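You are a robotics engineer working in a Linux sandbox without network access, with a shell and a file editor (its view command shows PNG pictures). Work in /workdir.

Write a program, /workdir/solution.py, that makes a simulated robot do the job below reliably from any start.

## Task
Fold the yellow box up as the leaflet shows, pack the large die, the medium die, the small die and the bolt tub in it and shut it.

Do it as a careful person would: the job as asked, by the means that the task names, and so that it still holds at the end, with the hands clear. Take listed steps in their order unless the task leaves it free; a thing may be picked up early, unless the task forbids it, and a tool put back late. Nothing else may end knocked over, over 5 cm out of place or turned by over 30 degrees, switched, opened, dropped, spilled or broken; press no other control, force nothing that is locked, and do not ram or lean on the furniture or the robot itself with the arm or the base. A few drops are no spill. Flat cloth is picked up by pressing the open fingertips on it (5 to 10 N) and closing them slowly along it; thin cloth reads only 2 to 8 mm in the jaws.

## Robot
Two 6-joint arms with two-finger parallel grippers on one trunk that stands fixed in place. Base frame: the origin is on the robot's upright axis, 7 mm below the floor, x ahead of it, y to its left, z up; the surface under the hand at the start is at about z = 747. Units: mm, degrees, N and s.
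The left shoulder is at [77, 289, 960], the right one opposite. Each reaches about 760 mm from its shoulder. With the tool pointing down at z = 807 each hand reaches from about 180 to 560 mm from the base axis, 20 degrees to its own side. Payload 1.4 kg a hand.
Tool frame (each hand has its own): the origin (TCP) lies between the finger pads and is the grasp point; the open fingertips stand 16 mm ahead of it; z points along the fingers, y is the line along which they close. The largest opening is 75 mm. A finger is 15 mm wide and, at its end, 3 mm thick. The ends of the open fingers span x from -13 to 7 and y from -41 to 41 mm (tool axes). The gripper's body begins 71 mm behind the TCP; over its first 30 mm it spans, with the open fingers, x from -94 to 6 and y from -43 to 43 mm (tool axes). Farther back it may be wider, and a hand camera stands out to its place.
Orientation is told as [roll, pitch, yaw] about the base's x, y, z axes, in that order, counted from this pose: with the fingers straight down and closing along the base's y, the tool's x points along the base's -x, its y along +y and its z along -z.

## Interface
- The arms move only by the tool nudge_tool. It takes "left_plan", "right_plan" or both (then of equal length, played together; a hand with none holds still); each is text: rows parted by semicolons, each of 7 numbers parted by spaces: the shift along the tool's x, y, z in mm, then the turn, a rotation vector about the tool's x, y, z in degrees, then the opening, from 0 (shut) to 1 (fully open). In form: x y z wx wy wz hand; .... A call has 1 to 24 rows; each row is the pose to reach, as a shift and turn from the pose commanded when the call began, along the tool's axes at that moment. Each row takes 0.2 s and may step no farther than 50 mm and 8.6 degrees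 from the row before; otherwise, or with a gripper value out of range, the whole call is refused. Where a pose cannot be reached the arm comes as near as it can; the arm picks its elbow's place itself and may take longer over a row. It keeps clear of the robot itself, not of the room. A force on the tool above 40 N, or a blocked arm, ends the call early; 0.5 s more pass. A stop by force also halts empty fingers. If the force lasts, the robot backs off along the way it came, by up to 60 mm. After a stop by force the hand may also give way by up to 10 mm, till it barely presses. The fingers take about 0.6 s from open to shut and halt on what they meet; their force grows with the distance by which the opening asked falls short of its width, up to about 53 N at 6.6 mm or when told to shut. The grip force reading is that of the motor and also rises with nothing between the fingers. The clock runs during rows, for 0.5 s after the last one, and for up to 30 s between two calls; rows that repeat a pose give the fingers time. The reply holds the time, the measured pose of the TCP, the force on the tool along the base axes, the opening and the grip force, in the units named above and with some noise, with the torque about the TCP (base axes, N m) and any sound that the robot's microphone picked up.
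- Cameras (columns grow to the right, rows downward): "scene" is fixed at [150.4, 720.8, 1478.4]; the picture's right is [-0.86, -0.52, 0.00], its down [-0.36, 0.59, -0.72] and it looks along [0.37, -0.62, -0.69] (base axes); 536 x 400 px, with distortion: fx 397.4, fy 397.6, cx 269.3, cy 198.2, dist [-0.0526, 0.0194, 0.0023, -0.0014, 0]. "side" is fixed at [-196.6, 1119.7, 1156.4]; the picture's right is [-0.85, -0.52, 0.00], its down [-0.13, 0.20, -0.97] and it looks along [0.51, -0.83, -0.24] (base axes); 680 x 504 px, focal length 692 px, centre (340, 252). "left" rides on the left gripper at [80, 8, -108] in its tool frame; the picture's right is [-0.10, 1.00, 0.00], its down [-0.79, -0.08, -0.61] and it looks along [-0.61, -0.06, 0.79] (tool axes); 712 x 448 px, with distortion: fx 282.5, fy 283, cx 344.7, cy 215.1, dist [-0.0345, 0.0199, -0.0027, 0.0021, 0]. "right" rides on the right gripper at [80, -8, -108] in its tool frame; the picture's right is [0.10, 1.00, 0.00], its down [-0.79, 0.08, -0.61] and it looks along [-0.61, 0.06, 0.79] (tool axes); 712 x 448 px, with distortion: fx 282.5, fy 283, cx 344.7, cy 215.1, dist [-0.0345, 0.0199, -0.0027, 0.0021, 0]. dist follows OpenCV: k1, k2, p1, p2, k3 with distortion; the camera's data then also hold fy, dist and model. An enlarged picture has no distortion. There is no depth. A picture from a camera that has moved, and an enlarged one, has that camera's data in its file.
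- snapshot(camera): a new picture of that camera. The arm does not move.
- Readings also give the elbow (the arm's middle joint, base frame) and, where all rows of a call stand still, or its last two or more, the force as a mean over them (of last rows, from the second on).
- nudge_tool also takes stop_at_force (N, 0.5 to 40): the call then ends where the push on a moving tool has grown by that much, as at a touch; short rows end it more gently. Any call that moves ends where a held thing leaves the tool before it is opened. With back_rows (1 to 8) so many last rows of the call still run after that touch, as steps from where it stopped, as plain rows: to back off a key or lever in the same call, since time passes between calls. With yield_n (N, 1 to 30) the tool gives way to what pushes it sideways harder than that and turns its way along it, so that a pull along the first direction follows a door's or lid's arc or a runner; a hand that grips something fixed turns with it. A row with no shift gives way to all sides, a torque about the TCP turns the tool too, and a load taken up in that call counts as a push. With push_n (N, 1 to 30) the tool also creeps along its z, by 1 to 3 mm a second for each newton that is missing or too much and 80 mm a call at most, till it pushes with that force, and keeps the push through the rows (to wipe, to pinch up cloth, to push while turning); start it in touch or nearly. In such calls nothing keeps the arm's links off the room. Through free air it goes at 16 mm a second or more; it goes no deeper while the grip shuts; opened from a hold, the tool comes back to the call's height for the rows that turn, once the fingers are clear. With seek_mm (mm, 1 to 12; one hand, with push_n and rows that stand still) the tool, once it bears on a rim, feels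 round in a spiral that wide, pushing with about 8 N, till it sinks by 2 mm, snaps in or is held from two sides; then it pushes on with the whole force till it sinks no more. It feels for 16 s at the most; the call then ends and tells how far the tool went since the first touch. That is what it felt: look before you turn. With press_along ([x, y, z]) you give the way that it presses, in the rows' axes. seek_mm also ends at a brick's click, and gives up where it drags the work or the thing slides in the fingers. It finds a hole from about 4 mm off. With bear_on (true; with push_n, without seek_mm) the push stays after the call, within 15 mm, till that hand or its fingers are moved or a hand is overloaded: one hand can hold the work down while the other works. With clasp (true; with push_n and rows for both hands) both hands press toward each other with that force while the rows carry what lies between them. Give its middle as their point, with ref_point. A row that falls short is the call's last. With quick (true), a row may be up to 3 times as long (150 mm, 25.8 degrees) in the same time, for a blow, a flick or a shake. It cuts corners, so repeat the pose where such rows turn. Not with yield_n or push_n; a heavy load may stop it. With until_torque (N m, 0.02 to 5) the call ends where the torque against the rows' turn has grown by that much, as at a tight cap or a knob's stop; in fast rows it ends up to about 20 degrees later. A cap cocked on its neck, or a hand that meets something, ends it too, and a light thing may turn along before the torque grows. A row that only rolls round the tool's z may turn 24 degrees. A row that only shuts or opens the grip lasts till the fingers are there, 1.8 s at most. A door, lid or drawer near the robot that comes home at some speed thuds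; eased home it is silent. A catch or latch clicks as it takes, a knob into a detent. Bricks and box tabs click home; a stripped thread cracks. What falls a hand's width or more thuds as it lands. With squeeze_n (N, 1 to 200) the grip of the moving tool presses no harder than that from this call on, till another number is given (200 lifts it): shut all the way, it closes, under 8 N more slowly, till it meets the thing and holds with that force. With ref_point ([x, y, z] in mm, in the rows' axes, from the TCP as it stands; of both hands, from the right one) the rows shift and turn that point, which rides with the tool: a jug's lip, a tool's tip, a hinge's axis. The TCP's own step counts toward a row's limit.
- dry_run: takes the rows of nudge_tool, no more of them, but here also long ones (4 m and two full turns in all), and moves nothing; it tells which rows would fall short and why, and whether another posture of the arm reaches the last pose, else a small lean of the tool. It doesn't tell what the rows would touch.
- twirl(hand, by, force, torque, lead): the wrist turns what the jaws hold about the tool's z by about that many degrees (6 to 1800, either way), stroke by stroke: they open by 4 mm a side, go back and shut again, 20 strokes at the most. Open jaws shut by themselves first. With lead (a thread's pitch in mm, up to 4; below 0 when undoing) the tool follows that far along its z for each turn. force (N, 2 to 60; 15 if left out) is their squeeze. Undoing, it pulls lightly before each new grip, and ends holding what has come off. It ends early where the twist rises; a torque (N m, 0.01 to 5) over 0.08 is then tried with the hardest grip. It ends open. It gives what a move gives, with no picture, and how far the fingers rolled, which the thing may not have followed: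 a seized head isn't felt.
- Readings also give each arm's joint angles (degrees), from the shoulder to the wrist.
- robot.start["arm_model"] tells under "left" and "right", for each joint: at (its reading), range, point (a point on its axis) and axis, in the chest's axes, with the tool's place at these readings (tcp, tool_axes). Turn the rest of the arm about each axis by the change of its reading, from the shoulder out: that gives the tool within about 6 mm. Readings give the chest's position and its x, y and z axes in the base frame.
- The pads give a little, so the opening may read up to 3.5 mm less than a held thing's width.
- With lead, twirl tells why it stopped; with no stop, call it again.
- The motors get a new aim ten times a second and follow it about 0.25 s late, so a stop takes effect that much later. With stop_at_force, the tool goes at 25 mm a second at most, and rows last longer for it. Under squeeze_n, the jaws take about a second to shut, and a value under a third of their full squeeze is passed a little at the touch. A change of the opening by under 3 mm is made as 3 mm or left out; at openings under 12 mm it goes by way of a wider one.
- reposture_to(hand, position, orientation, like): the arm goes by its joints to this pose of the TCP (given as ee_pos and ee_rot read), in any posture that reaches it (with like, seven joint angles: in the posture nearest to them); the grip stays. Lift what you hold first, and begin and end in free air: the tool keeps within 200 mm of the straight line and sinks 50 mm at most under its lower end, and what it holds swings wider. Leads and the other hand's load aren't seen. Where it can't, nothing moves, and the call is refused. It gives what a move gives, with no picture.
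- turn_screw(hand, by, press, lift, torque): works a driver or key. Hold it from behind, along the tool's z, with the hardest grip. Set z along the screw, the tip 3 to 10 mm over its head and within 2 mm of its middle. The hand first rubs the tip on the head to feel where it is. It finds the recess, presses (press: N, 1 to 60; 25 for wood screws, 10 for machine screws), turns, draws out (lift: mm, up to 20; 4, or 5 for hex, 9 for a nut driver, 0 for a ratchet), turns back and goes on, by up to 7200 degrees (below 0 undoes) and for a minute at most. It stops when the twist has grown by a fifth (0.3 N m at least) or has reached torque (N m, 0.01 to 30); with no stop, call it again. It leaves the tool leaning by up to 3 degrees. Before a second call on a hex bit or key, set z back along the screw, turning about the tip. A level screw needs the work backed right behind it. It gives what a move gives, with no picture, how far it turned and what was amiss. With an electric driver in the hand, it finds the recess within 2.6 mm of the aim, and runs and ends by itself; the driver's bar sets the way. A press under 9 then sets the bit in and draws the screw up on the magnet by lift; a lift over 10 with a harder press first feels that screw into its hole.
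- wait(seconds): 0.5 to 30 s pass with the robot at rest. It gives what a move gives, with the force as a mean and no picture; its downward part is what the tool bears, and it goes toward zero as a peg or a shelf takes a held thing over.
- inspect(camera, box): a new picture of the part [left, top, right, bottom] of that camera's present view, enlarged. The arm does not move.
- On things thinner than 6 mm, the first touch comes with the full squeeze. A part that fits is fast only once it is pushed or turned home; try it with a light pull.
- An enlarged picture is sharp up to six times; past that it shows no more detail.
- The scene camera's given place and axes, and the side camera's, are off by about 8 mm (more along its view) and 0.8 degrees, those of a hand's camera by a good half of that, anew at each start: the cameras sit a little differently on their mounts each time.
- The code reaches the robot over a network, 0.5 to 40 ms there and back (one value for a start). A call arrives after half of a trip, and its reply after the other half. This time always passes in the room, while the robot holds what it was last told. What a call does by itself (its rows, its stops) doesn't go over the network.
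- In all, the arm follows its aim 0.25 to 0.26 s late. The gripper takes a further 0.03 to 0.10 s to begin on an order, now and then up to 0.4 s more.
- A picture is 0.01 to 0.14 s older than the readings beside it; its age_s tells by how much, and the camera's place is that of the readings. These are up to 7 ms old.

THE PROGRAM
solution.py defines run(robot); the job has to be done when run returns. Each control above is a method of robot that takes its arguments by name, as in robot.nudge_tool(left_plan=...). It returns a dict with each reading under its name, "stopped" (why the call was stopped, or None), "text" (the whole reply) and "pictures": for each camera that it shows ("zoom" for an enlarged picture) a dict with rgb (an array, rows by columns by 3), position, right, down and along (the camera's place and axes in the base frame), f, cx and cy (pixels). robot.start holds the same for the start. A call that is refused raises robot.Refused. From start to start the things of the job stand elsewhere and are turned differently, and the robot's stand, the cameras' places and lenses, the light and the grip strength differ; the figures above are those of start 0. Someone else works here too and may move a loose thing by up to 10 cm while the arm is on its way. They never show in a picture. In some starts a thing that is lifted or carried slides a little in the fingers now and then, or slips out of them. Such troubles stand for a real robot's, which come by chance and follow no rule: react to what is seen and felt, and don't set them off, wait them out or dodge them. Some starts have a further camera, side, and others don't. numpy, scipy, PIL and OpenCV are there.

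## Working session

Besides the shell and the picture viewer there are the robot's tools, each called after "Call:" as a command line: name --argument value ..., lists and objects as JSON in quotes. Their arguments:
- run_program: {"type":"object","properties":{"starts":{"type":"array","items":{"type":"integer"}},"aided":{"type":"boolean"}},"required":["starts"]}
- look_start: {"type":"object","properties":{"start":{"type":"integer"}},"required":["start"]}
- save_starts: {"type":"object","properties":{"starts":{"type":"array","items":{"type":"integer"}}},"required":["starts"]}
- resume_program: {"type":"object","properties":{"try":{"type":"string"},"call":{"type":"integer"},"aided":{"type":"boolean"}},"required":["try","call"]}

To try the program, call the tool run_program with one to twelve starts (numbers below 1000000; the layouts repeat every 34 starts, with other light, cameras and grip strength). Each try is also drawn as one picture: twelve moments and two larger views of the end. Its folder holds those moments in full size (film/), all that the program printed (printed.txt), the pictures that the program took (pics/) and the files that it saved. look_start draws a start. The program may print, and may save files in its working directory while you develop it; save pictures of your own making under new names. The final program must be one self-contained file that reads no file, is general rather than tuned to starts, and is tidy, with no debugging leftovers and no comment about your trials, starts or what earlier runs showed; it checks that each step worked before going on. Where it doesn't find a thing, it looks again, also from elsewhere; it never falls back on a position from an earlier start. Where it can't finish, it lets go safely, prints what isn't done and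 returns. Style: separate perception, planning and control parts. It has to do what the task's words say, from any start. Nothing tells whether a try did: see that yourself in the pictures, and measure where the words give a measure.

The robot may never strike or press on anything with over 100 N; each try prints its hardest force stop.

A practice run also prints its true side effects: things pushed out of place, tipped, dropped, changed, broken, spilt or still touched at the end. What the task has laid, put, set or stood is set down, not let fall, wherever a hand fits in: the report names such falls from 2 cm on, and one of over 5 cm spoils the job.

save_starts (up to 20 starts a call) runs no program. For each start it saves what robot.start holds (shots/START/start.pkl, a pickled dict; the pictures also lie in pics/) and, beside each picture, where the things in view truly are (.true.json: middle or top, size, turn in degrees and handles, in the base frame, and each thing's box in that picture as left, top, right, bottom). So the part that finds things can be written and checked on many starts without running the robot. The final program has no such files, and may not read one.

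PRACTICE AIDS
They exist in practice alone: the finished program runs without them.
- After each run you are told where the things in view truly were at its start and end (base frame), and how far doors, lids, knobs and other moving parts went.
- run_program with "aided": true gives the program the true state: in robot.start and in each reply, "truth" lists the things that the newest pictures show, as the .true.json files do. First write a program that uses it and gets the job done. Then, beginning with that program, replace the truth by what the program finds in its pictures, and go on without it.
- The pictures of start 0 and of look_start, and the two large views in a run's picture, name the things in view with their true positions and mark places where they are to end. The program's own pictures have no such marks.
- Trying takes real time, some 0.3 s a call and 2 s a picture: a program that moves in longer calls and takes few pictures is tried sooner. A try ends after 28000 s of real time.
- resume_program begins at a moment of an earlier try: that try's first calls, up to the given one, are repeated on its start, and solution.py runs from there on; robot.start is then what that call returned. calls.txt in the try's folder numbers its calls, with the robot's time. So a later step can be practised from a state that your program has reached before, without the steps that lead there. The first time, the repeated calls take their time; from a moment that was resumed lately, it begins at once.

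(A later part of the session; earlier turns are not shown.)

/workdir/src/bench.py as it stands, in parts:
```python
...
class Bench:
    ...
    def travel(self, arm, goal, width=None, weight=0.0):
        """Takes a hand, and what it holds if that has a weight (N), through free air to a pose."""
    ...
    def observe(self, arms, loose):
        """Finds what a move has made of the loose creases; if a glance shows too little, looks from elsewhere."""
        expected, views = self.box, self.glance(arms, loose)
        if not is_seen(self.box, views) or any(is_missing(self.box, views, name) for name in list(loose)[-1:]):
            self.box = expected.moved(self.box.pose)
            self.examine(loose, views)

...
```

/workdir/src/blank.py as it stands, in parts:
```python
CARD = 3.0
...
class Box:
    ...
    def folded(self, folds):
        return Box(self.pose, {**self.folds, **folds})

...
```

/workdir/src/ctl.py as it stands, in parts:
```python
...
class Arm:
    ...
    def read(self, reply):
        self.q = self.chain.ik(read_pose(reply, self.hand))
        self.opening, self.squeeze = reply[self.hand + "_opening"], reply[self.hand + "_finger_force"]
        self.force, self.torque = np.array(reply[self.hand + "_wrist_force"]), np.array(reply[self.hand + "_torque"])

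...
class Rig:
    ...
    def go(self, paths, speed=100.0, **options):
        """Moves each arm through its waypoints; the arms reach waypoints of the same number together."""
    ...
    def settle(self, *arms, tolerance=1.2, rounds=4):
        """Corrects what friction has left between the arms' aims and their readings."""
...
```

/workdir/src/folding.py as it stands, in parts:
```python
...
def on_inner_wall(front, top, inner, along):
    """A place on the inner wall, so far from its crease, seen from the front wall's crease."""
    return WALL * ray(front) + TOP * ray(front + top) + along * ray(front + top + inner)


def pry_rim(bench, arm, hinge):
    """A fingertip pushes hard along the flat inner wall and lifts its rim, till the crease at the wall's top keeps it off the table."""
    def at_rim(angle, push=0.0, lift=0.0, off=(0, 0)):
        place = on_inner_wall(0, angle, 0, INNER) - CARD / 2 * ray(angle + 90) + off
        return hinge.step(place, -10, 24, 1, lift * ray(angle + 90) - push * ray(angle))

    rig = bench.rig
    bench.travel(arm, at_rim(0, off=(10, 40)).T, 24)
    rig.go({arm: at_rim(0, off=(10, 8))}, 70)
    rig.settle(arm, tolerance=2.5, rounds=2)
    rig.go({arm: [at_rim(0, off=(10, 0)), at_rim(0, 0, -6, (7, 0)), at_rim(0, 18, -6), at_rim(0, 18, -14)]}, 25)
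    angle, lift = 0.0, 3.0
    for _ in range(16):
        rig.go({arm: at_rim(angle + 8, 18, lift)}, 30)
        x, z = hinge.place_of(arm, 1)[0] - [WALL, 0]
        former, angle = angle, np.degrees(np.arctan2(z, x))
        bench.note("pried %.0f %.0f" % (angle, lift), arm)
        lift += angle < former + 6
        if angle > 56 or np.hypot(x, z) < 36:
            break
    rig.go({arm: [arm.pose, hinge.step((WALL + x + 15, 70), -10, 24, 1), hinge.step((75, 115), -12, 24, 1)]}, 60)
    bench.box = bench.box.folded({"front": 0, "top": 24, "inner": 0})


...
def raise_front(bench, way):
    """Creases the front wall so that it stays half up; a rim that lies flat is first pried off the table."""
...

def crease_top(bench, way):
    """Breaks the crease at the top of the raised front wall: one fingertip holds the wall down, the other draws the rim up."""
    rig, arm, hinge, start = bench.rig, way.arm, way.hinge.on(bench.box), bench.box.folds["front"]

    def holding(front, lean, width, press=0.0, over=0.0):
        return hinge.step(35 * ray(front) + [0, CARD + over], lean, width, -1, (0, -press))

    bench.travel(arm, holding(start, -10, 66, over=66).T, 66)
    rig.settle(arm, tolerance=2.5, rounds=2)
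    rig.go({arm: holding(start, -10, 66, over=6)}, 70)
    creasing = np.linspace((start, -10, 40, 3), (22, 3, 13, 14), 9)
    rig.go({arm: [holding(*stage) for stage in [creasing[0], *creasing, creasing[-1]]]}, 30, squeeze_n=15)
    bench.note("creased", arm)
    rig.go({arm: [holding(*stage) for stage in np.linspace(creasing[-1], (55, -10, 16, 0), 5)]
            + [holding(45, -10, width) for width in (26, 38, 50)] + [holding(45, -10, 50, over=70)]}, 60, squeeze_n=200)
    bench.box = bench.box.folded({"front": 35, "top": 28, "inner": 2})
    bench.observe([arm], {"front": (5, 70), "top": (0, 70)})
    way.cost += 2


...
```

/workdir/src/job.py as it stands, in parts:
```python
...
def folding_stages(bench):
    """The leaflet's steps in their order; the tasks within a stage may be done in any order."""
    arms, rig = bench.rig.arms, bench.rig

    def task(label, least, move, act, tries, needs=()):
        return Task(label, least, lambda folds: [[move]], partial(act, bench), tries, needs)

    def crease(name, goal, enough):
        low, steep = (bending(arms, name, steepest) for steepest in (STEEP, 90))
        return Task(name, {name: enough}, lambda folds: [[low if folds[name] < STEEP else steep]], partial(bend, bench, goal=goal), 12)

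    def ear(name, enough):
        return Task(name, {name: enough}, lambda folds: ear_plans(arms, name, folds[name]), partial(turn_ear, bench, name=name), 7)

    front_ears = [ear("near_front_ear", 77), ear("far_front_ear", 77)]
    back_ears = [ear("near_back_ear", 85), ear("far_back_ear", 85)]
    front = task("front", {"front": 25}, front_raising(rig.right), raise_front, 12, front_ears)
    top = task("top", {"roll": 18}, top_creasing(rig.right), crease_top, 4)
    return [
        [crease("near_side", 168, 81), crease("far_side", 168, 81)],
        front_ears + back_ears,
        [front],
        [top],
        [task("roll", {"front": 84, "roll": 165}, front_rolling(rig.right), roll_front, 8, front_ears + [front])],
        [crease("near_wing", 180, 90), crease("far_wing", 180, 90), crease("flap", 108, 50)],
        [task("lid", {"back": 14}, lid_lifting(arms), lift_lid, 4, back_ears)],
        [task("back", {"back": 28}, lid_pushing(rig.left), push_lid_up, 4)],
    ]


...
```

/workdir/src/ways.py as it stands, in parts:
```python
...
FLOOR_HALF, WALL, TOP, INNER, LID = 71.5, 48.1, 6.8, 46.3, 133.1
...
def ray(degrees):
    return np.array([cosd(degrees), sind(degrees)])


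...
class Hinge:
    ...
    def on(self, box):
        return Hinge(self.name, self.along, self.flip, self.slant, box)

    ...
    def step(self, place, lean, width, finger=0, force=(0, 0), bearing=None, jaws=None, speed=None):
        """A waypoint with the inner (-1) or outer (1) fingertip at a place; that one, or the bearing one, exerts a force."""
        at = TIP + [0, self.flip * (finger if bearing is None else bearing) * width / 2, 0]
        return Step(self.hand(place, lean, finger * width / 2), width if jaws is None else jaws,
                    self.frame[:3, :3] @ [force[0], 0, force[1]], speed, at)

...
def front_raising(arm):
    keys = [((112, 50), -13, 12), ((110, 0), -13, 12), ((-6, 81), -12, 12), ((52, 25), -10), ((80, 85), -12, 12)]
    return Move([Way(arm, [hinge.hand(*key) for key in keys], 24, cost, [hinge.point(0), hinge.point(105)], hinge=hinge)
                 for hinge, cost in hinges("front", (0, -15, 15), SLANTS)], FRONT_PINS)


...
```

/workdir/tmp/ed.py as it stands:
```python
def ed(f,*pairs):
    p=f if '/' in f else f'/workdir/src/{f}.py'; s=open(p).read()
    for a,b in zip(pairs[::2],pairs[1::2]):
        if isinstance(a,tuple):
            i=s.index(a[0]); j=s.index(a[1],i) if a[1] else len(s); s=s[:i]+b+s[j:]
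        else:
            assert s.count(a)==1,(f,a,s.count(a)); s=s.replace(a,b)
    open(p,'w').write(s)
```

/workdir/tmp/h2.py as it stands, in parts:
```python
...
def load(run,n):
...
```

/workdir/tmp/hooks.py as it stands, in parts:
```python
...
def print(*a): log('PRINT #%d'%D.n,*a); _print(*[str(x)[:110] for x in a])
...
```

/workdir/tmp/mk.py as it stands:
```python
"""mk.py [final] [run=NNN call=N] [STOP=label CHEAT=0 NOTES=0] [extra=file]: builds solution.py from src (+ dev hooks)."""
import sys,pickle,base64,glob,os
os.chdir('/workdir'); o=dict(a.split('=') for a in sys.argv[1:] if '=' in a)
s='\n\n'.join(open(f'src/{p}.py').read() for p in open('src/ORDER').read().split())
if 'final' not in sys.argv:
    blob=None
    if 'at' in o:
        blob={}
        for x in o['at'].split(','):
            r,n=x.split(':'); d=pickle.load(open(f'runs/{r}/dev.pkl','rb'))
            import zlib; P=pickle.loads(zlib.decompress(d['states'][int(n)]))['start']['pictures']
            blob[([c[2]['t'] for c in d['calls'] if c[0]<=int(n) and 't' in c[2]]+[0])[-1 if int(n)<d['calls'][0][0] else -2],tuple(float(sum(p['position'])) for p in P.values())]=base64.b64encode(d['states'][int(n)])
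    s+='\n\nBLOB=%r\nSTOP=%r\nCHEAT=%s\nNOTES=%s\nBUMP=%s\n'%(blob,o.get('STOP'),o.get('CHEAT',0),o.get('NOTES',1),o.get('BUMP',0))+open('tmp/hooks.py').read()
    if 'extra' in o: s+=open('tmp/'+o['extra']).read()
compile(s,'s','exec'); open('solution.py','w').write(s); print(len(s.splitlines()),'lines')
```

Call:
resume_program --try "135_start81" --call 331 --aided true

```text
start 81: the program ran to its end; ended at 1817 s after 480 calls; force stops 0; side effects: none; picture: runs/143_start81/film.png
truly, at the start (base frame, mm): yellow box middle [417.0, 155.0, 733.0], turned 13.0 degrees; large die middle [668.0, -132.0, 748.0], turned 3.0 degrees; yellow box inside top [417.0, 157.0, 734.0], turned 13.0 degrees; medium die middle [345.0, -42.0, 746.0], turned -28.0 degrees; small die middle [493.0, -58.0, 745.0], turned 35.0 degrees; bolt tub middle [525.0, -204.0, 747.0], turned 76.0 degrees; yellow box left side middle [310.0, 130.0, 733.0], turned to 0.0 degrees (shut 90.0, open 0.0); yellow box left front ear middle [331.0, 36.0, 733.0], turned to -0.0 degrees (shut 90.0, open 0.0); yellow box left back ear middle [288.0, 223.0, 733.0], turned to 0.0 degrees (shut 90.0, open 0.0); yellow box front wall middle [439.0, 62.0, 733.0], turned to -0.0 degrees (shut 90.0, open 0.0); yellow box wall top middle [445.0, 35.0, 733.0], turned to -0.0 degrees (shut 90.0, open 0.0); yellow box back wall middle [396.0, 249.0, 733.0], turned to -0.0 degrees (shut 90.0, open 0.0); yellow box left lid wing middle [278.0, 317.0, 733.0], turned to 0.0 degrees (shut 90.0, open 0.0); yellow box inner wall middle [451.0, 9.0, 733.0], turned to 0.0 degrees (shut 90.0, open 0.0); yellow box lid middle [376.0, 337.0, 733.0], turned to -0.0 degrees (shut 90.0, open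 0.0); yellow box right side middle [525.0, 180.0, 733.0], turned to 0.0 degrees (shut 90.0, open 0.0)
truly, at the end (base frame, mm): yellow box middle [420.0, 62.0, 733.0], turned -16.0 degrees; large die middle [668.0, -132.0, 748.0], turned 3.0 degrees; yellow box inside top [421.0, 64.0, 735.0], turned -16.0 degrees; medium die middle [345.0, -42.0, 746.0], turned -28.0 degrees; small die middle [493.0, -58.0, 745.0], turned 35.0 degrees; bolt tub middle [525.0, -204.0, 747.0], turned 76.0 degrees; caddy middle [483.0, 678.0, 744.0], turned -91.0 degrees; yellow box wall top middle [393.0, -35.0, 775.0], turned to 39.8 degrees (shut 90.0, open 0.0)
truly, parts that move: yellow box left side turns from 90 (shut) to 0 (open) degrees: 0 at the start, 0 to 90 on the way, 83.9 at the end; yellow box left front ear turns from 90 (shut) to 0 (open) degrees: -0 at the start, -0 to 104.5 on the way, 85.1 at the end; yellow box left back ear turns from 90 (shut) to 0 (open) degrees: 0 at the start, 0 to 90.7 on the way, 90.4 at the end; yellow box front wall turns from 90 (shut) to 0 (open) degrees: -0 at the start, -0 to 92 on the way, 52.3 at the end; yellow box wall top turns from 90 (shut) to 0 (open) degrees: -0 at the start, -0.1 to 74 on the way, 39.8 at the end; yellow box back wall turns from 90 (shut) to 0 (open) degrees: -0 at the start, -0.6 to 5.9 on the way, 0 at the end; yellow box left lid wing turns from 90 (shut) to 0 (open) degrees: 0 at the start, 0 to 0 on the way, 0 at the end; yellow box inner wall turns from 90 (shut) to 0 (open) degrees: 0 at the start, 0 to 134.9 on the way, 74.3 at the end
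Not done: the roll does not fold
```

```bash
cd /workdir && cat runs/143*/dev.txt | grep -v find# | cut -c1-150 | head -70
```

```text
  see#332 (386,205,-20)  agree 0.96/220 moved 5/0
#332 t=739/2 front r (0, 1, 0) pin [ 0. 42.] tilt 20
  see#338 (385,205,-20)  agree 0.96/252
   pried 9 3#345 tip [  -2.  -154.9   11.1] dev [-2.   5.7  1.6] op 24.8 front=2
   pried 14 3#347 tip [  -2.3 -154.8   15.7] dev [-2.3  4.2 -1.8] op 24.7 front=3 top=3 inner=2
   pried 16 4#349 tip [  -2.5 -154.8   17.2] dev [-2.5  2.7 -5. ] op 24.7 front=3 top=4 inner=3
   pried 23 5#351 tip [  -2.4 -153.2   22.8] dev [-2.4  3.8 -0.8] op 24.7 front=3 top=7 inner=7
   pried 24 5#353 tip [  -2.5 -153.    24.4] dev [-2.5  1.2 -4.9] op 24.7 front=3 top=8 inner=8
   pried 28 6#355 tip [  -2.4 -151.6   27.6] dev [-2.4  1.8 -3.3] op 24.7 front=3 top=10 inner=10
   pried 29 7#357 tip [  -2.7 -151.3   28.2] dev [-2.7  0.1 -5.8] op 24.7 front=3 top=11 inner=10
   pried 36 8#359 tip [  -2.7 -148.5   33.8] dev [-2.7  2.4 -0.7] op 24.7 front=3 top=14 inner=14
   pried 46 8#361 tip [  -2.7 -142.3   40.3] dev [-2.7  4.5  0.7] op 24.7 top=20 inner=25
   pried 122 8#363 tip [ -8.8 -68.2  70.9] dev [-8.8 71.8 25. ] op 23.5 top=4 inner=22
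  see#367 (386,205,-20) front=-0 roll=25 agree 0.96/364
#368 t=789/61 front r (-15, 1, 0) pin [ 0. 42.] tilt 10
  see#373 (385,206,-20)  agree 0.97/280
  see#383 (386,205,-20) front=35 roll=29 agree 0.93/406
#392 t=844 carry l to (385,100,-10)
  see#400 (388,102,-9)  agree 0.93/494
#400 t=866/142 roll r (0, -1, 0) pin [ 0. 42.] tilt 20
  see#404 (387,103,-9)  agree 0.94/250
   rolling#410 tip [ -5.2 -72.7  47.5] dev [ -5.2 -10.9   2.8] op 38.2 front=92 top=19 inner=63 ns=76 nfe=104 ffe=97
  see#414 (388,102,-9) front=43 roll=157 agree 0.84/362 TRUE front=51 top=7 inner=32 ns=77 SEEN front=43 top=31 inner=126 ns=73
  see#424 (388,102,-9) front=49 roll=39 agree 0.94/1027
  examined#424 front=49 top=4 inner=35 ns=76 nfe=88 nbe=90 fs=78 ffe=77 fbe=90
#424 t=917/198 roll r (0, -1, 0) pin [ 0. 42.] tilt 20
  see#430 (387,103,-10)  agree 0.89/220
   rolling#435 tip [ -5.5 -75.3  39.4] dev [ -5.5 -11.8   5.8] op 39.7 front=91 top=14 inner=86 ns=80 nfe=92 ffe=92
  see#439 (388,102,-10) front=51 roll=52 agree 0.93/375 TRUE ns=80 SEEN ns=75
#440 t=960/237 roll r (0, -1, 0) pin [ 0. 42.] tilt 20
  see#445 (388,102,-10)  agree 0.96/245 TRUE ns=80 SEEN ns=75
   rolling#453 tip [ -4.8 -75.   32.7] dev [ -4.8 -11.8   5.4] op 45.8 front=91 top=16 inner=96 ns=82 nfe=92
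  see#457 (388,101,-10) front=51 roll=59 agree 0.96/385 TRUE ns=82 SEEN ns=74
#458 t=991/272 roll r (0, -1, 0) pin [ 0. 42.] tilt 20
  see#463 (388,102,-10)  agree 0.94/243 TRUE ns=82 SEEN ns=75
   rolling#469 tip [  0.7 -60.    3.1] dev [  0.7   6.5 -18.7] op 47.3 front=89 top=19 inner=108 ns=83 fs=83
   pinched#474 tip [ -0.5 -64.5   4.1] dev [ -0.5   4.6 -13.4] op 24.5 front=90 top=19 inner=135 fs=89
   pinched#479 tip [ -1.5 -74.    5. ] dev [ -1.5  -4.9 -12.5] op 8.9 front=90 top=61 inner=119 fs=90
   pinched#484 tip [ -1.6 -74.6   8. ] dev [-1.6 -5.5 -9.5] op 8.9 front=90 top=61 inner=118 fs=90
   pinched#490 tip [ -1.3 -74.5  11.7] dev [-1.2 -4.3 -5.8] op 9.5 front=91 top=63 inner=117 fs=89
   pinched#496 tip [  0.1 -74.2  12.2] dev [ 0.1 -4.  -5.3] op 9.5 front=91 top=63 inner=116 fs=89
   pinched#502 tip [ -2.  -75.4  12.2] dev [-2.  -4.2 -5.3] op 11.4 front=91 top=63 inner=116 fs=89
   pinched#508 tip [ -1.  -74.2  15.2] dev [-0.9 -3.  -2.3] op 10.3 front=91 top=64 inner=116 fs=89
   pinched#514 tip [ -1.4 -75.7  12.1] dev [-1.4 -3.4 -5.4] op 12.8 front=91 top=66 inner=113 fs=89
   pinched#520 tip [ -0.8 -76.   11. ] dev [-0.8 -3.8 -6.5] op 13.3 front=91 top=68 inner=112 fs=89
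  see#525 (394,96,-10) front=49 roll=117 agree 0.93/346 moved 8/0 TRUE nfe=85 ffe=83 SEEN nfe=90 ffe=90
#526 t=1147/523 roll r (0, -1, 0) pin [ 0. 42.] tilt 20
  see#531 (394,95,-10)  agree 0.94/247 TRUE nfe=85 ffe=83 SEEN nfe=90 ffe=90
   rolling#536 tip [ -6.2 -58.6   7.6] dev [ -6.2   0.4 -19.6] op 38.8 front=88 top=38 inner=102 ns=85
   pinched#541 tip [ -4.6 -72.5   7. ] dev [ -4.6  -3.4 -10.5] op 8.9 front=90 top=63 inner=117 ns=88
   pinched#546 tip [ -2.9 -72.6   9.2] dev [-2.9 -3.5 -8.3] op 8.9 front=90 top=64 inner=116
   pinched#551 tip [ -1.8 -73.1   9.1] dev [-1.8 -3.9 -8.4] op 8.9 front=90 top=64 inner=116
   pinched#557 tip [ -1.3 -73.2  10.9] dev [-1.3 -3.  -6.6] op 9.5 front=91 top=66 inner=114
   pinched#563 tip [ -1.2 -73.2  11.7] dev [-1.2 -3.  -5.8] op 9.6 front=91 top=66 inner=114
   pinched#569 tip [ -0.2 -73.   14.3] dev [-0.2 -1.8 -3.2] op 10.3 front=91 top=66 inner=114 back=3
   pinched#575 tip [ -0.7 -73.1  14.6] dev [-0.6 -1.8 -2.9] op 10.2 front=91 top=67 inner=113 back=3
   pinched#581 tip [ -1.7 -74.6  10.8] dev [-1.7 -2.3 -6.7] op 13.2 front=91 top=70 inner=111
   pinched#587 tip [ -1.8 -74.3  10.9] dev [-1.8 -2.1 -6.6] op 13.1 front=91 top=70 inner=110 fs=89
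  see#592 (399,91,-11) front=49 roll=117 agree 0.89/337 moved 6/1 TRUE nfe=85 ffe=83 SEEN nfe=90 ffe=90
#593 t=1306/756 roll r (0, -1, 0) pin [ 0. 42.] tilt 20
  see#598 (399,91,-11)  agree 0.94/247 TRUE nfe=85 ffe=83 SEEN nfe=90 ffe=90
   rolling#604 tip [ -3.7 -56.2  20.6] dev [-3.7  2.8 -6.7] op 38.2 front=88 top=40 inner=98 fs=85
   [606]  stopped in row 12 (right hand): the held thing left the tool; the comm
   pinched#610 tip [ -4.7 -71.6   8.4] dev [-4.7 -2.4 -9.1] op 8.8 front=90 top=63 inner=117 ns=88
   pinched#615 tip [ -2.6 -71.6   9.6] dev [-2.6 -2.5 -7.9] op 8.9 front=90 top=65 inner=114
   pinched#620 tip [ -1.6 -72.3   9.1] dev [-1.6 -3.2 -8.4] op 8.8 front=90 top=65 inner=115
   pinched#626 tip [ -0.6 -72.3  11.4] dev [-0.6 -2.1 -6.1] op 9.6 front=91 top=66 inner=114
   pinched#632 tip [ -0.4 -73.1  11.3] dev [-0.4 -2.9 -6.2] op 9.6 front=91 top=67 inner=113 back=1
   pinched#638 tip [  0.3 -72.9  13.5] dev [ 0.3 -1.7 -4. ] op 10.6 front=91 top=69 inner=111 back=2
   pinched#644 tip [  0.6 -73.1  13.9] dev [ 0.6 -1.9 -3.6] op 10.4 front=91 top=68 inner=112 back=2
```

```bash
cd /workdir && cat > tmp/tf.py <<'E'
"""tf.py RUNS: true front/top/inner and sides after each front/top/roll action"""
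import sys,glob,re,pickle
for run in sorted(sum([glob.glob(f'runs/{r}*') for r in sys.argv[1:]],[])):
    d=pickle.load(open(run+'/dev.pkl','rb')); o=[]
    for r in d['obs']:
        if 'true_folds' in r and 'top' in r['loose']:
            F=r['true_folds']; o.append('%.0f/%.0f/%.0f'%(F['front'],F['top'],F['inner']))
            if len(o)==1: o.insert(0,'s%.0f,%.0f'%(F['near_side'],F['far_side']))
    print(run[5:],*o[:9])
E
python tmp/tf.py 132 135 136 139; for r in runs/135* runs/132*; do python tmp/lg.py $(basename $r) | grep -E "^#[0-9]+ (near_side|far_side|near_wing|far_wing|flap) " | sed -E 's/\[[^]]*\]//g; s/^#[0-9]+ //; s/near_/n/; s/far_/f/' | tr '\n' ';' | cut -c1-210; echo; done
```

```text
132_start68 s77,79 5/28/-1 34/29/1 49/45/2 50/19/60
132_start70 s80,81 0/5/-2 30/29/3
132_start72 s80,81 1/-1/-0 34/29/1 50/50/26 50/20/60 51/11/64 48/21/64 52/29/69 53/29/69
132_start73 s68,79 -0/14/-1 39/17/1 51/33/1
132_start75 s79,81 0/14/-1 39/16/1 50/17/44
132_start76 s80,81 27/32/1
132_start77 s77,80 -0/6/-2 40/20/1
132_start78 s78,80 0/7/-2 36/22/1 50/48/1
132_start79
132_start80 s79,83 0/44/1 0/45/1 0/45/2 0/45/2 1/46/2 2/46/2
135_start74 s82,83 0/45/-0 37/44/0 45/46/20
135_start79
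135_start81 s69,80 0/-0/0 0/-0/-0 0/0/-0 1/-0/-0 1/0/-1 0/0/-1 0/0/-1
135_start82 s74,80 1/-0/-0 44/3/1 56/3/1 62/3/1 64/3/1 65/3/1 65/3/2 66/3/2
135_start83 s80,76 45/1/1 54/28/1 54/33/1
135_start84 s77,81 1/-0/-1 1/0/-1 44/4/1 50/3/1 52/4/1 53/4/1 54/3/1 77/4/2
135_start85 s76,78 10/7/-1 43/10/1 52/30/1 52/30/13
135_start86 s82,78 0/6/-2 28/30/1
135_start87 s82,82 26/32/1
135_start88 s79,78 31/25/1
136_start81 s83,82 -0/9/0 -0/14/2 -0/18/3 -0/22/4 0/25/3
139_start81 s69,83 0/0/-0 0/3/-1 -0/10/1 41/16/3 52/30/3 51/30/3
fside l: 14 26 34 67 79 82 ;nside l: -1 -1 16 31 64 77 82;flap l: 10 33 54;fwing l: 19 36 87 96;nwing l: 25 75 94;

nside l: 20 33 69 80  83 ;fside l: 18 31 65 ;fside l: 77 80  83   ;

nside l: 14 27 39 71 78 80 82;fside l: 16 28 66 77 80 82;

nside l: 13;nside l: 23;nside l: 27;nside l: 34;nside l: 64;fside l: 10 23 32;fside l: 79 81;nside l: 76;

nside l: 19 31 64;fside l: 17 29;fside l:;nside l: 95  46;nside l: 75;nside l: 81  82 ;flap l: 25 53;nwing l: 6 7 10 30 78 95;fwing l: 18 34;fwing l:;

nside l: 17 29 39 70;fside l: 16 28;fside l: 72 80 82 ;nside l: 78  80  82   ;

nside l: 20 29;fside l: 16 28 36  72 79 81;nside l: 80 83;flap l:;flap l:;fwing l: 25 38;fwing l:;fwing l: 97;nwing l: 24;nwing l: 100;

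nside l: 18 35 70 80 83;fside l: 19 31 66 78 83 ;fwing l: 19 39 83 97;flap l: 24 50 57;nwing l: -0 -0 24;nwing l: 95;

fside l: 19 30 40 76 83;nside l: -0 -0 -0 8 26 39 71 79 82;nwing l: 26 74 97;fwing l: 24 41 84 99;flap l: 1 2 2  27  56 ;fwing l: 101;

fside l: 12 25 34 71 82;nside l:;nside l: 20;nside l: 30 60 74 79 80 81;nwing l: 25 57 95;fwing l: 14 30 87 87;fwing l: 99;flap l: 27 56;

nside l: 3 4 8 23 34 68;fside l: 11 23;fside l: 64 102  80 ;fside l: 82;nside l: 77 81 82;flap l: 25 46 58;nwing l: 21 36;nwing l: 90  98;fwing l: 19;fwing l: 86 99;

nside r: 17 31 69 78 81 82;fside r: -1;fside r: 31 68;fside r: 81 83;nwing l: 2 24 72 96;fwing l: 16 32 85 98;flap l: 19 41 57;

nside l: 19 31 64 77 79 82;fside l: 14 26 34 67 79 81 82;

nside r: 17 32 68 78 84;fside r:;fside r:;fside r: 36 72;fside r: 82;flap l: 18 35 56;fwing l: 16 31  82;nwing l: 20 35 77  99;

nside l: 20 30 49 75;fside l: 19;nside l: 80 82;fside l: 30 41  73 80 82;flap l: 22 40 59 59;nwing l: 26 40 83  102;fwing l:;fwing l: 39  91;

nside l: 19;nside l: 67 78 81;fside l: 16 27 35;fside l: 79 82;fwing l: 13 29 81 98;flap l: 25 40 57;nwing l: 17 33 88 102;

nside l: 22 33 68;fside l: 18 28  37  71 82;nside l: 80 82;fwing l: 15 31 80 97;flap l:;flap l: 37  53 ;fwing l: 100;nwing l: 2 2;flap l: 58;nwing l: 24 36 79;flap l: 60;nwing l: 98;

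nside l: 19 30 38 69 80 80 83;fside l: 17 28;fside l: 72 80 82;fwing l: 19 31  81 98;nwing l: 24 40 101  93;flap l: 24 51;


fside l: 8 11;fside l: 23 ;nside l: 18 28;nside l: 65;fside l: 34;nside l: 76 80 83;fside l:;fside l: 80 82;
```

```bash
cd /workdir && cat > tmp/e.py <<'E'
exec(open('tmp/ed.py').read())
ed('folding',('def pry_rim(','def crease_top('),'''def raise_front(bench, way, tries):
    """A finger pad takes the front wall up against the ears.

    A rim that lies flat is held by pushing hard at it. That push has to fade before the creases yield, or the inner wall's
    would break first; it is kept up a little longer at each try."""
    rig, arm, hinge = bench.rig, way.arm, way.hinge.on(bench.box)
    rim = on_inner_wall(*(bench.box.folds[name] for name in ("front", "top", "inner")), INNER)
    flat = rim[1] < 10
    reach, start = np.linalg.norm(rim), 0 if flat else np.degrees(np.arctan2(rim[1], rim[0]))
    bite = CARD / 2 if flat else np.interp(rim[1], (10, 14, 22, 38), (10, 14, 15, 24))
    clear, longer = 10 + bite / 3, flat * min(1 + 3 * next(tries), 16)

    def at_rim(angle, off=(0, 0), push=0.0, lift=0.0):
        risen = np.interp(angle, [np.clip(start, 45, 70), 86], [0, 1])
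        place = (reach - 20 * risen) * ray(angle) + off - (1 - risen) * bite * ray(76)
        return hinge.step(place, -10 if flat else -15, 24, 1, lift * ray(angle + 90) - push * ray(angle))

    bench.travel(arm, at_rim(start, (clear, 40)).T, 24)
    rig.go({arm: at_rim(start, (clear, 8 if flat else bite + 4))}, 70)
    rig.settle(arm, tolerance=2.5, rounds=2)
    pressing = [((7, 0), 0, -6), ((0, 0), 18, -6), ((0, 0), 18, -14)] if flat else [((0, 0), 5, -1)]
    rig.go({arm: [at_rim(start, *step) for step in [((clear, 0),), *pressing]]}, 25)
    pushes = (18, 11, 7, 1) if flat else (6, 4, 1, 1)
    rig.go({arm: [at_rim(angle, push=np.interp(angle, (12 + longer, 32 + longer, 60, 86), pushes), lift=min((angle - start) / 14, 3.3))
                  for angle in np.linspace(start, 94, 10)]}, 30)
    rig.go({arm: [at_rim(84, lift=2), hinge.step((60, 90), -12, 24, 1), hinge.step((75, 115), -12, 24, 1)]}, 70)
    bench.box = bench.box.folded({"front": 44})
    bench.observe([arm], {"front": (-3, 65), "top": (-5, 80)})
    way.cost += 1


''')
ed('job','''front_raising(rig.right), raise_front, 12''','''front_raising(rig.right), partial(raise_front, tries=itertools.count()), 12''','''{"roll": 18}''','''{"roll": 27}''')
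E
python tmp/e.py; head -20 src/kin.py; grep -n "count" src/*.py | cut -c1-80 | head -30
```

```text
import re
from collections import Counter
from contextlib import suppress
from copy import copy
from functools import cache, partial
from itertools import product

import cv2
import numpy as np
from scipy.ndimage import distance_transform_edt
from scipy.optimize import linear_sum_assignment
from scipy.spatial import cKDTree
from scipy.spatial.transform import Rotation

TOOL_DOWN = np.diag([-1.0, 1.0, -1.0])
JOINTS = [0, 1, 3, 4, 5, 6]
TIP = np.array([0.0, 0.0, 16.0])
JAWS = 75.0


src/blank.py:51:    """Which panel covers each half millimetre of the flat blank
src/calib.py:31:    share, count = agreement(box, [view])
src/calib.py:32:    return share > 0.75 and count > 130
src/ctl.py:104:        return self.heard.count("click") > 1
src/ctl.py:144:                count = max(map(len, rows.values()))
src/ctl.py:145:                rows = {arm: rows.get(arm, [held[arm]] * count) f
src/ctl.py:170:            count = int(np.ceil(max(max(d / min(0.2 * pace, 32), 
src/ctl.py:174:                for s in np.arange(1, count + 1) / count:
src/job.py:38:    front = task("front", {"front": 25}, front_raising(rig.right),
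src/percept.py:50:    rows, cols = np.nonzero(labels == np.bincount(labels[-1])[
src/plan.py:81:def lookouts(room, box, arm, other, points, heights=(80, 130), co
src/plan.py:88:    q = q[easy][np.argsort(-in_hand_view(arm, poses[easy], points
src/plan.py:91:    return q[free & (arm_clearance(arm, q, JAWS, other, other.q_a
src/plan.py:94:def spread_out(postures, count, start):
src/plan.py:97:    while len(picked) < count:
src/table.py:41:    drops = np.convolve(np.bincount(bins.ravel(), evidence.ravel
src/track.py:59:        """Rims that are shown count for this shape of the box, 
src/track.py:78:    total, count = np.zeros(len(spread)), len(NAMES) + 2
src/track.py:84:            row[:, :count], row[:, count + 6 * k:count + 6 * k +
src/track.py:96:        for view, change in zip(views, step[count:].reshape(-1, 
src/track.py:131:    """The box with one crease at the angle that the views bear
src/ways.py:333:    for gone in [[item] for item in items] + [items[:count] for 
```

```bash
cd /workdir && cat > tmp/e.py <<'E'
exec(open('tmp/ed.py').read())
ed('folding','def raise_front(bench, way, tries):','def raise_front(bench, way, delays):','flat * min(1 + 3 * next(tries), 16)','next(delays, 16) if flat else 0')
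ed('job','tries=itertools.count()','delays=iter((1, 4, 7, 10, 13))')
E
python tmp/e.py; python tmp/mk.py
```

```text
2668 lines
```

Call:
run_program --starts '[79,81,83,89,90,91,92,93,94,95]' --aided true

```text
start 79: the program ran to its end; ended at 4379 s after 1630 calls; force stops 0; side effects: none; picture: runs/144_start79/film.png
truly, at the start (base frame, mm): yellow box middle [326.0, 104.0, 744.0], turned 50.0 degrees; large die middle [511.0, -81.0, 759.0], turned 87.0 degrees; yellow box inside top [325.0, 105.0, 746.0], turned 50.0 degrees; medium die middle [616.0, -60.0, 758.0], turned -134.0 degrees; small die middle [412.0, -118.0, 757.0], turned 33.0 degrees; bolt tub middle [475.0, -171.0, 758.0], turned -154.0 degrees; yellow box back wall middle [252.0, 165.0, 744.0], turned to -0.0 degrees (shut 90.0, open 0.0); yellow box front wall middle [400.0, 43.0, 744.0], turned to -0.0 degrees (shut 90.0, open 0.0); yellow box left side middle [256.0, 19.0, 744.0], turned to 0.0 degrees (shut 90.0, open 0.0); yellow box left front ear middle [331.0, -43.0, 744.0], turned to -0.0 degrees (shut 90.0, open 0.0); yellow box right side middle [396.0, 189.0, 744.0], turned to 0.0 degrees (shut 90.0, open 0.0); yellow box wall top middle [421.0, 26.0, 744.0], turned to -0.0 degrees (shut 90.0, open 0.0); yellow box left back ear middle [182.0, 80.0, 744.0], turned to 0.0 degrees (shut 90.0, open 0.0); yellow box right back ear middle [323.0, 250.0, 744.0], turned to 0.0 degrees (shut 90.0, open 0.0); yellow box right front ear middle [472.0, 127.0, 744.0], turned to -0.0 degrees (shut 90.0, open 0.0); yellow box inner wall middle [442.0, 9.0, 744.0], turned to 0.0 degrees (shut 90.0, open 0.0)
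truly, at the end (base frame, mm): yellow box middle [458.0, 16.0, 744.0], turned 40.0 degrees; large die middle [384.0, -155.0, 759.0], turned 68.0 degrees; yellow box inside top [456.0, 17.0, 746.0], turned 40.0 degrees; medium die middle [616.0, -60.0, 758.0], turned -134.0 degrees; small die middle [416.0, -226.0, 757.0], turned 12.0 degrees; bolt tub middle [482.0, -192.0, 758.0], turned -154.0 degrees; yellow box lid flap middle [287.0, 218.0, 760.0], turned to 52.7 degrees (shut 90.0, open 0.0); caddy middle [5.0, 512.0, 756.0], turned -52.0 degrees; yellow box right lid wing middle [399.0, 214.0, 762.0], turned to 88.3 degrees (shut 90.0, open 0.0); yellow box lid middle [337.0, 158.0, 744.0], turned to 0.0 degrees (shut 90.0, open 0.0); yellow box left lid wing middle [274.0, 109.0, 762.0], turned to 94.7 degrees (shut 90.0, open 0.0); die box leaflet middle [543.0, 253.0, 875.0], turned -43.0 degrees; caddy leaflet middle [179.0, 764.0, 875.0], turned -52.0 degrees; yellow box back wall middle [396.0, 89.0, 744.0], turned to -0.0 degrees (shut 90.0, open 0.0); yellow box right back ear middle [459.0, 107.0, 769.0], turned to 89.5 degrees (shut 90.0, open 0.0); yellow box left side middle [392.0, -39.0, 768.0], turned to 91.5 degrees (shut 90.0, open 0.0)
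truly, parts that move: yellow box back wall turns from 90 (shut) to 0 (open) degrees: -0 at the start, -4.1 to 8.3 on the way, -0 at the end; yellow box front wall turns from 90 (shut) to 0 (open) degrees: -0 at the start, -6.4 to 90.8 on the way, 89.4 at the end; yellow box left side turns from 90 (shut) to 0 (open) degrees: 0 at the start, 0 to 148.9 on the way, 91.5 at the end; yellow box left front ear turns from 90 (shut) to 0 (open) degrees: -0 at the start, -33.7 to 162.2 on the way, 89.6 at the end; yellow box right side turns from 90 (shut) to 0 (open) degrees: 0 at the start, 0 to 148.1 on the way, 89.4 at the end; yellow box wall top turns from 90 (shut) to 0 (open) degrees: -0 at the start, -0.3 to 97.1 on the way, 90.8 at the end; yellow box left back ear turns from 90 (shut) to 0 (open) degrees: 0 at the start, -33.7 to 165.8 on the way, 91.1 at the end; yellow box right back ear turns from 90 (shut) to 0 (open) degrees: 0 at the start, -30.8 to 163.6 on the way, 89.5 at the end
Trying again: the medium die is not where it was
Trying again: the medium die is not where it was
Trying again: the medium die is not where it was
Trying again: the medium die is not where it was
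Trying again: the medium die is not where it was
Trying again: the medium die is not where it was
Trying again: the medium die is not where it was
Trying again: the medium die is not where it was
Trying again: the medium die is not where it was
Trying again: the medium die is not where it was
Trying again: the medium die is not where it was
Trying again: the medium die is not where it was
Trying again: the medium die is not where it was
Trying again: the medium die is not where it was
Trying again: the medium die is not where it was
Trying again: the medium die is not where it was
Trying again: the medium die is not where it was
Trying again: the medium die is not where it was
Trying again: the medium die is not where it was
Trying again: the medium die is not where it was
Trying again: the medium die is not where it was
Trying again: the medium die is not where it was
Trying again: the medium die is not where it was
Trying again: the medium die is not where it was
Not done: the box is not folded up

start 81: the program ran to its end; ended at 2099 s after 928 calls; force stops 1, the hardest at 40 N; side effects: none; picture: runs/144_start81/film.png
truly, at the start (base frame, mm): yellow box middle [417.0, 155.0, 733.0], turned 13.0 degrees; large die middle [668.0, -132.0, 748.0], turned 3.0 degrees; yellow box inside top [417.0, 157.0, 734.0], turned 13.0 degrees; medium die middle [345.0, -42.0, 746.0], turned -28.0 degrees; small die middle [493.0, -58.0, 745.0], turned 35.0 degrees; bolt tub middle [525.0, -204.0, 747.0], turned 76.0 degrees; yellow box left side middle [310.0, 130.0, 733.0], turned to 0.0 degrees (shut 90.0, open 0.0); yellow box left front ear middle [331.0, 36.0, 733.0], turned to -0.0 degrees (shut 90.0, open 0.0); yellow box left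 back ear middle [288.0, 223.0, 733.0], turned to 0.0 degrees (shut 90.0, open 0.0); yellow box front wall middle [439.0, 62.0, 733.0], turned to -0.0 degrees (shut 90.0, open 0.0); yellow box wall top middle [445.0, 35.0, 733.0], turned to -0.0 degrees (shut 90.0, open 0.0); yellow box back wall middle [396.0, 249.0, 733.0], turned to -0.0 degrees (shut 90.0, open 0.0); yellow box left lid wing middle [278.0, 317.0, 733.0], turned to 0.0 degrees (shut 90.0, open 0.0); yellow box inner wall middle [451.0, 9.0, 733.0], turned to 0.0 degrees (shut 90.0, open 0.0); yellow box lid middle [376.0, 337.0, 733.0], turned to -0.0 degrees (shut 90.0, open 0.0); yellow box right side middle [525.0, 180.0, 733.0], turned to 0.0 degrees (shut 90.0, open 0.0)
truly, at the end (base frame, mm): yellow box middle [337.0, 123.0, 733.0], turned 21.0 degrees; large die middle [360.0, 157.0, 751.0], turned 63.0 degrees; yellow box inside top [337.0, 124.0, 734.0], turned 21.0 degrees; medium die middle [292.0, 137.0, 749.0], turned -87.0 degrees; small die middle [309.0, 91.0, 748.0], turned 4.0 degrees; bolt tub middle [379.0, 109.0, 750.0], turned 176.0 degrees; caddy middle [483.0, 678.0, 744.0], turned -91.0 degrees
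truly, parts that move: yellow box left side turns from 90 (shut) to 0 (open) degrees: 0 at the start, 0 to 145.7 on the way, 89.9 at the end; yellow box left front ear turns from 90 (shut) to 0 (open) degrees: -0 at the start, -25.2 to 163.8 on the way, 89.6 at the end; yellow box left back ear turns from 90 (shut) to 0 (open) degrees: 0 at the start, -25.2 to 165.1 on the way, 90.4 at the end; yellow box front wall turns from 90 (shut) to 0 (open) degrees: -0 at the start, -5.3 to 91.6 on the way, 89.4 at the end; yellow box wall top turns from 90 (shut) to 0 (open) degrees: -0 at the start, -0.3 to 90.4 on the way, 87.9 at the end; yellow box back wall turns from 90 (shut) to 0 (open) degrees: -0 at the start, -1.4 to 90.6 on the way, 87.7 at the end; yellow box left lid wing turns from 90 (shut) to 0 (open) degrees: 0 at the start, 0 to 165.7 on the way, 97.1 at the end; yellow box inner wall turns from 90 (shut) to 0 (open) degrees: 0 at the start, -1 to 105 on the way, 91.3 at the end
Trying again: stopped in row 22 (left hand): the force on the tool passed its limit at 40 N (the readings are from after the
Trying again: right hand out of reach, approached as far as the arm can row 19 (row 19: the arm would meet the other arm; sh
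Trying again: right hand out of reach, approached as far as the arm can row 1 (row 1: the arm would meet the other arm; shor
The box is folded, packed and shut.

start 83: the program ran to its end; ended at 1952 s after 886 calls; force stops 1, the hardest at 40 N; side effects: none; picture: runs/144_start83/film.png
truly, at the start (base frame, mm): yellow box middle [523.0, 274.0, 744.0], turned 31.0 degrees; large die middle [581.0, -31.0, 759.0], turned 170.0 degrees; yellow box inside top [522.0, 276.0, 746.0], turned 31.0 degrees; medium die middle [512.0, 8.0, 758.0], turned -153.0 degrees; small die middle [642.0, 41.0, 757.0], turned 154.0 degrees; bolt tub middle [646.0, -69.0, 758.0], turned 177.0 degrees; yellow box left back ear middle [379.0, 298.0, 744.0], turned to 0.0 degrees (shut 90.0, open 0.0); yellow box left side middle [428.0, 217.0, 744.0], turned to 0.0 degrees (shut 90.0, open 0.0); yellow box left lid wing middle [339.0, 384.0, 744.0], turned to 0.0 degrees (shut 90.0, open 0.0); yellow box left front ear middle [479.0, 134.0, 744.0], turned to -0.0 degrees (shut 90.0, open 0.0); yellow box back wall middle [473.0, 356.0, 744.0], turned to -0.0 degrees (shut 90.0, open 0.0); yellow box lid middle [426.0, 434.0, 744.0], turned to -0.0 degrees (shut 90.0, open 0.0); yellow box front wall middle [573.0, 192.0, 744.0], turned to -0.0 degrees (shut 90.0, open 0.0); yellow box wall top middle [587.0, 169.0, 744.0], turned to -0.0 degrees (shut 90.0, open 0.0); yellow box lid flap middle [382.0, 507.0, 744.0], turned to 0.0 degrees (shut 90.0, open 0.0); yellow box inner wall middle [601.0, 146.0, 744.0], turned to -0.0 degrees (shut 90.0, open 0.0)
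truly, at the end (base frame, mm): yellow box middle [410.0, 32.0, 744.0], turned -1.0 degrees; large die middle [445.0, 58.0, 762.0], turned -106.0 degrees; yellow box inside top [410.0, 33.0, 746.0], turned -1.0 degrees; medium die middle [369.0, 58.0, 761.0], turned -132.0 degrees; small die middle [369.0, 19.0, 760.0], turned 84.0 degrees; bolt tub middle [443.0, 9.0, 761.0], turned -115.0 degrees; yellow box left back ear middle [352.0, 101.0, 768.0], turned to 90.1 degrees (shut 90.0, open 0.0); yellow box back wall middle [411.0, 104.0, 768.0], turned to 87.6 degrees (shut 90.0, open 0.0); yellow box right back ear middle [471.0, 99.0, 768.0], turned to 90.1 degrees (shut 90.0, open 0.0); yellow box lid middle [410.0, 39.0, 789.0], turned to 95.2 degrees (shut 90.0, open 0.0); yellow box left lid wing middle [330.0, 38.0, 771.0], turned to 94.4 degrees (shut 90.0, open 0.0); yellow box left side middle [324.0, 33.0, 768.0], turned to 89.8 degrees (shut 90.0, open 0.0); yellow box left front ear middle [352.0, -36.0, 768.0], turned to 89.6 degrees (shut 90.0, open 0.0); yellow box right lid wing middle [490.0, 35.0, 771.0], turned to 96.5 degrees (shut 90.0, open 0.0); yellow box wall top middle [409.0, -37.0, 792.0], turned to 94.5 degrees (shut 90.0, open 0.0); yellow box right side middle [497.0, 30.0, 768.0], turned to 89.7 degrees (shut 90.0, open 0.0)
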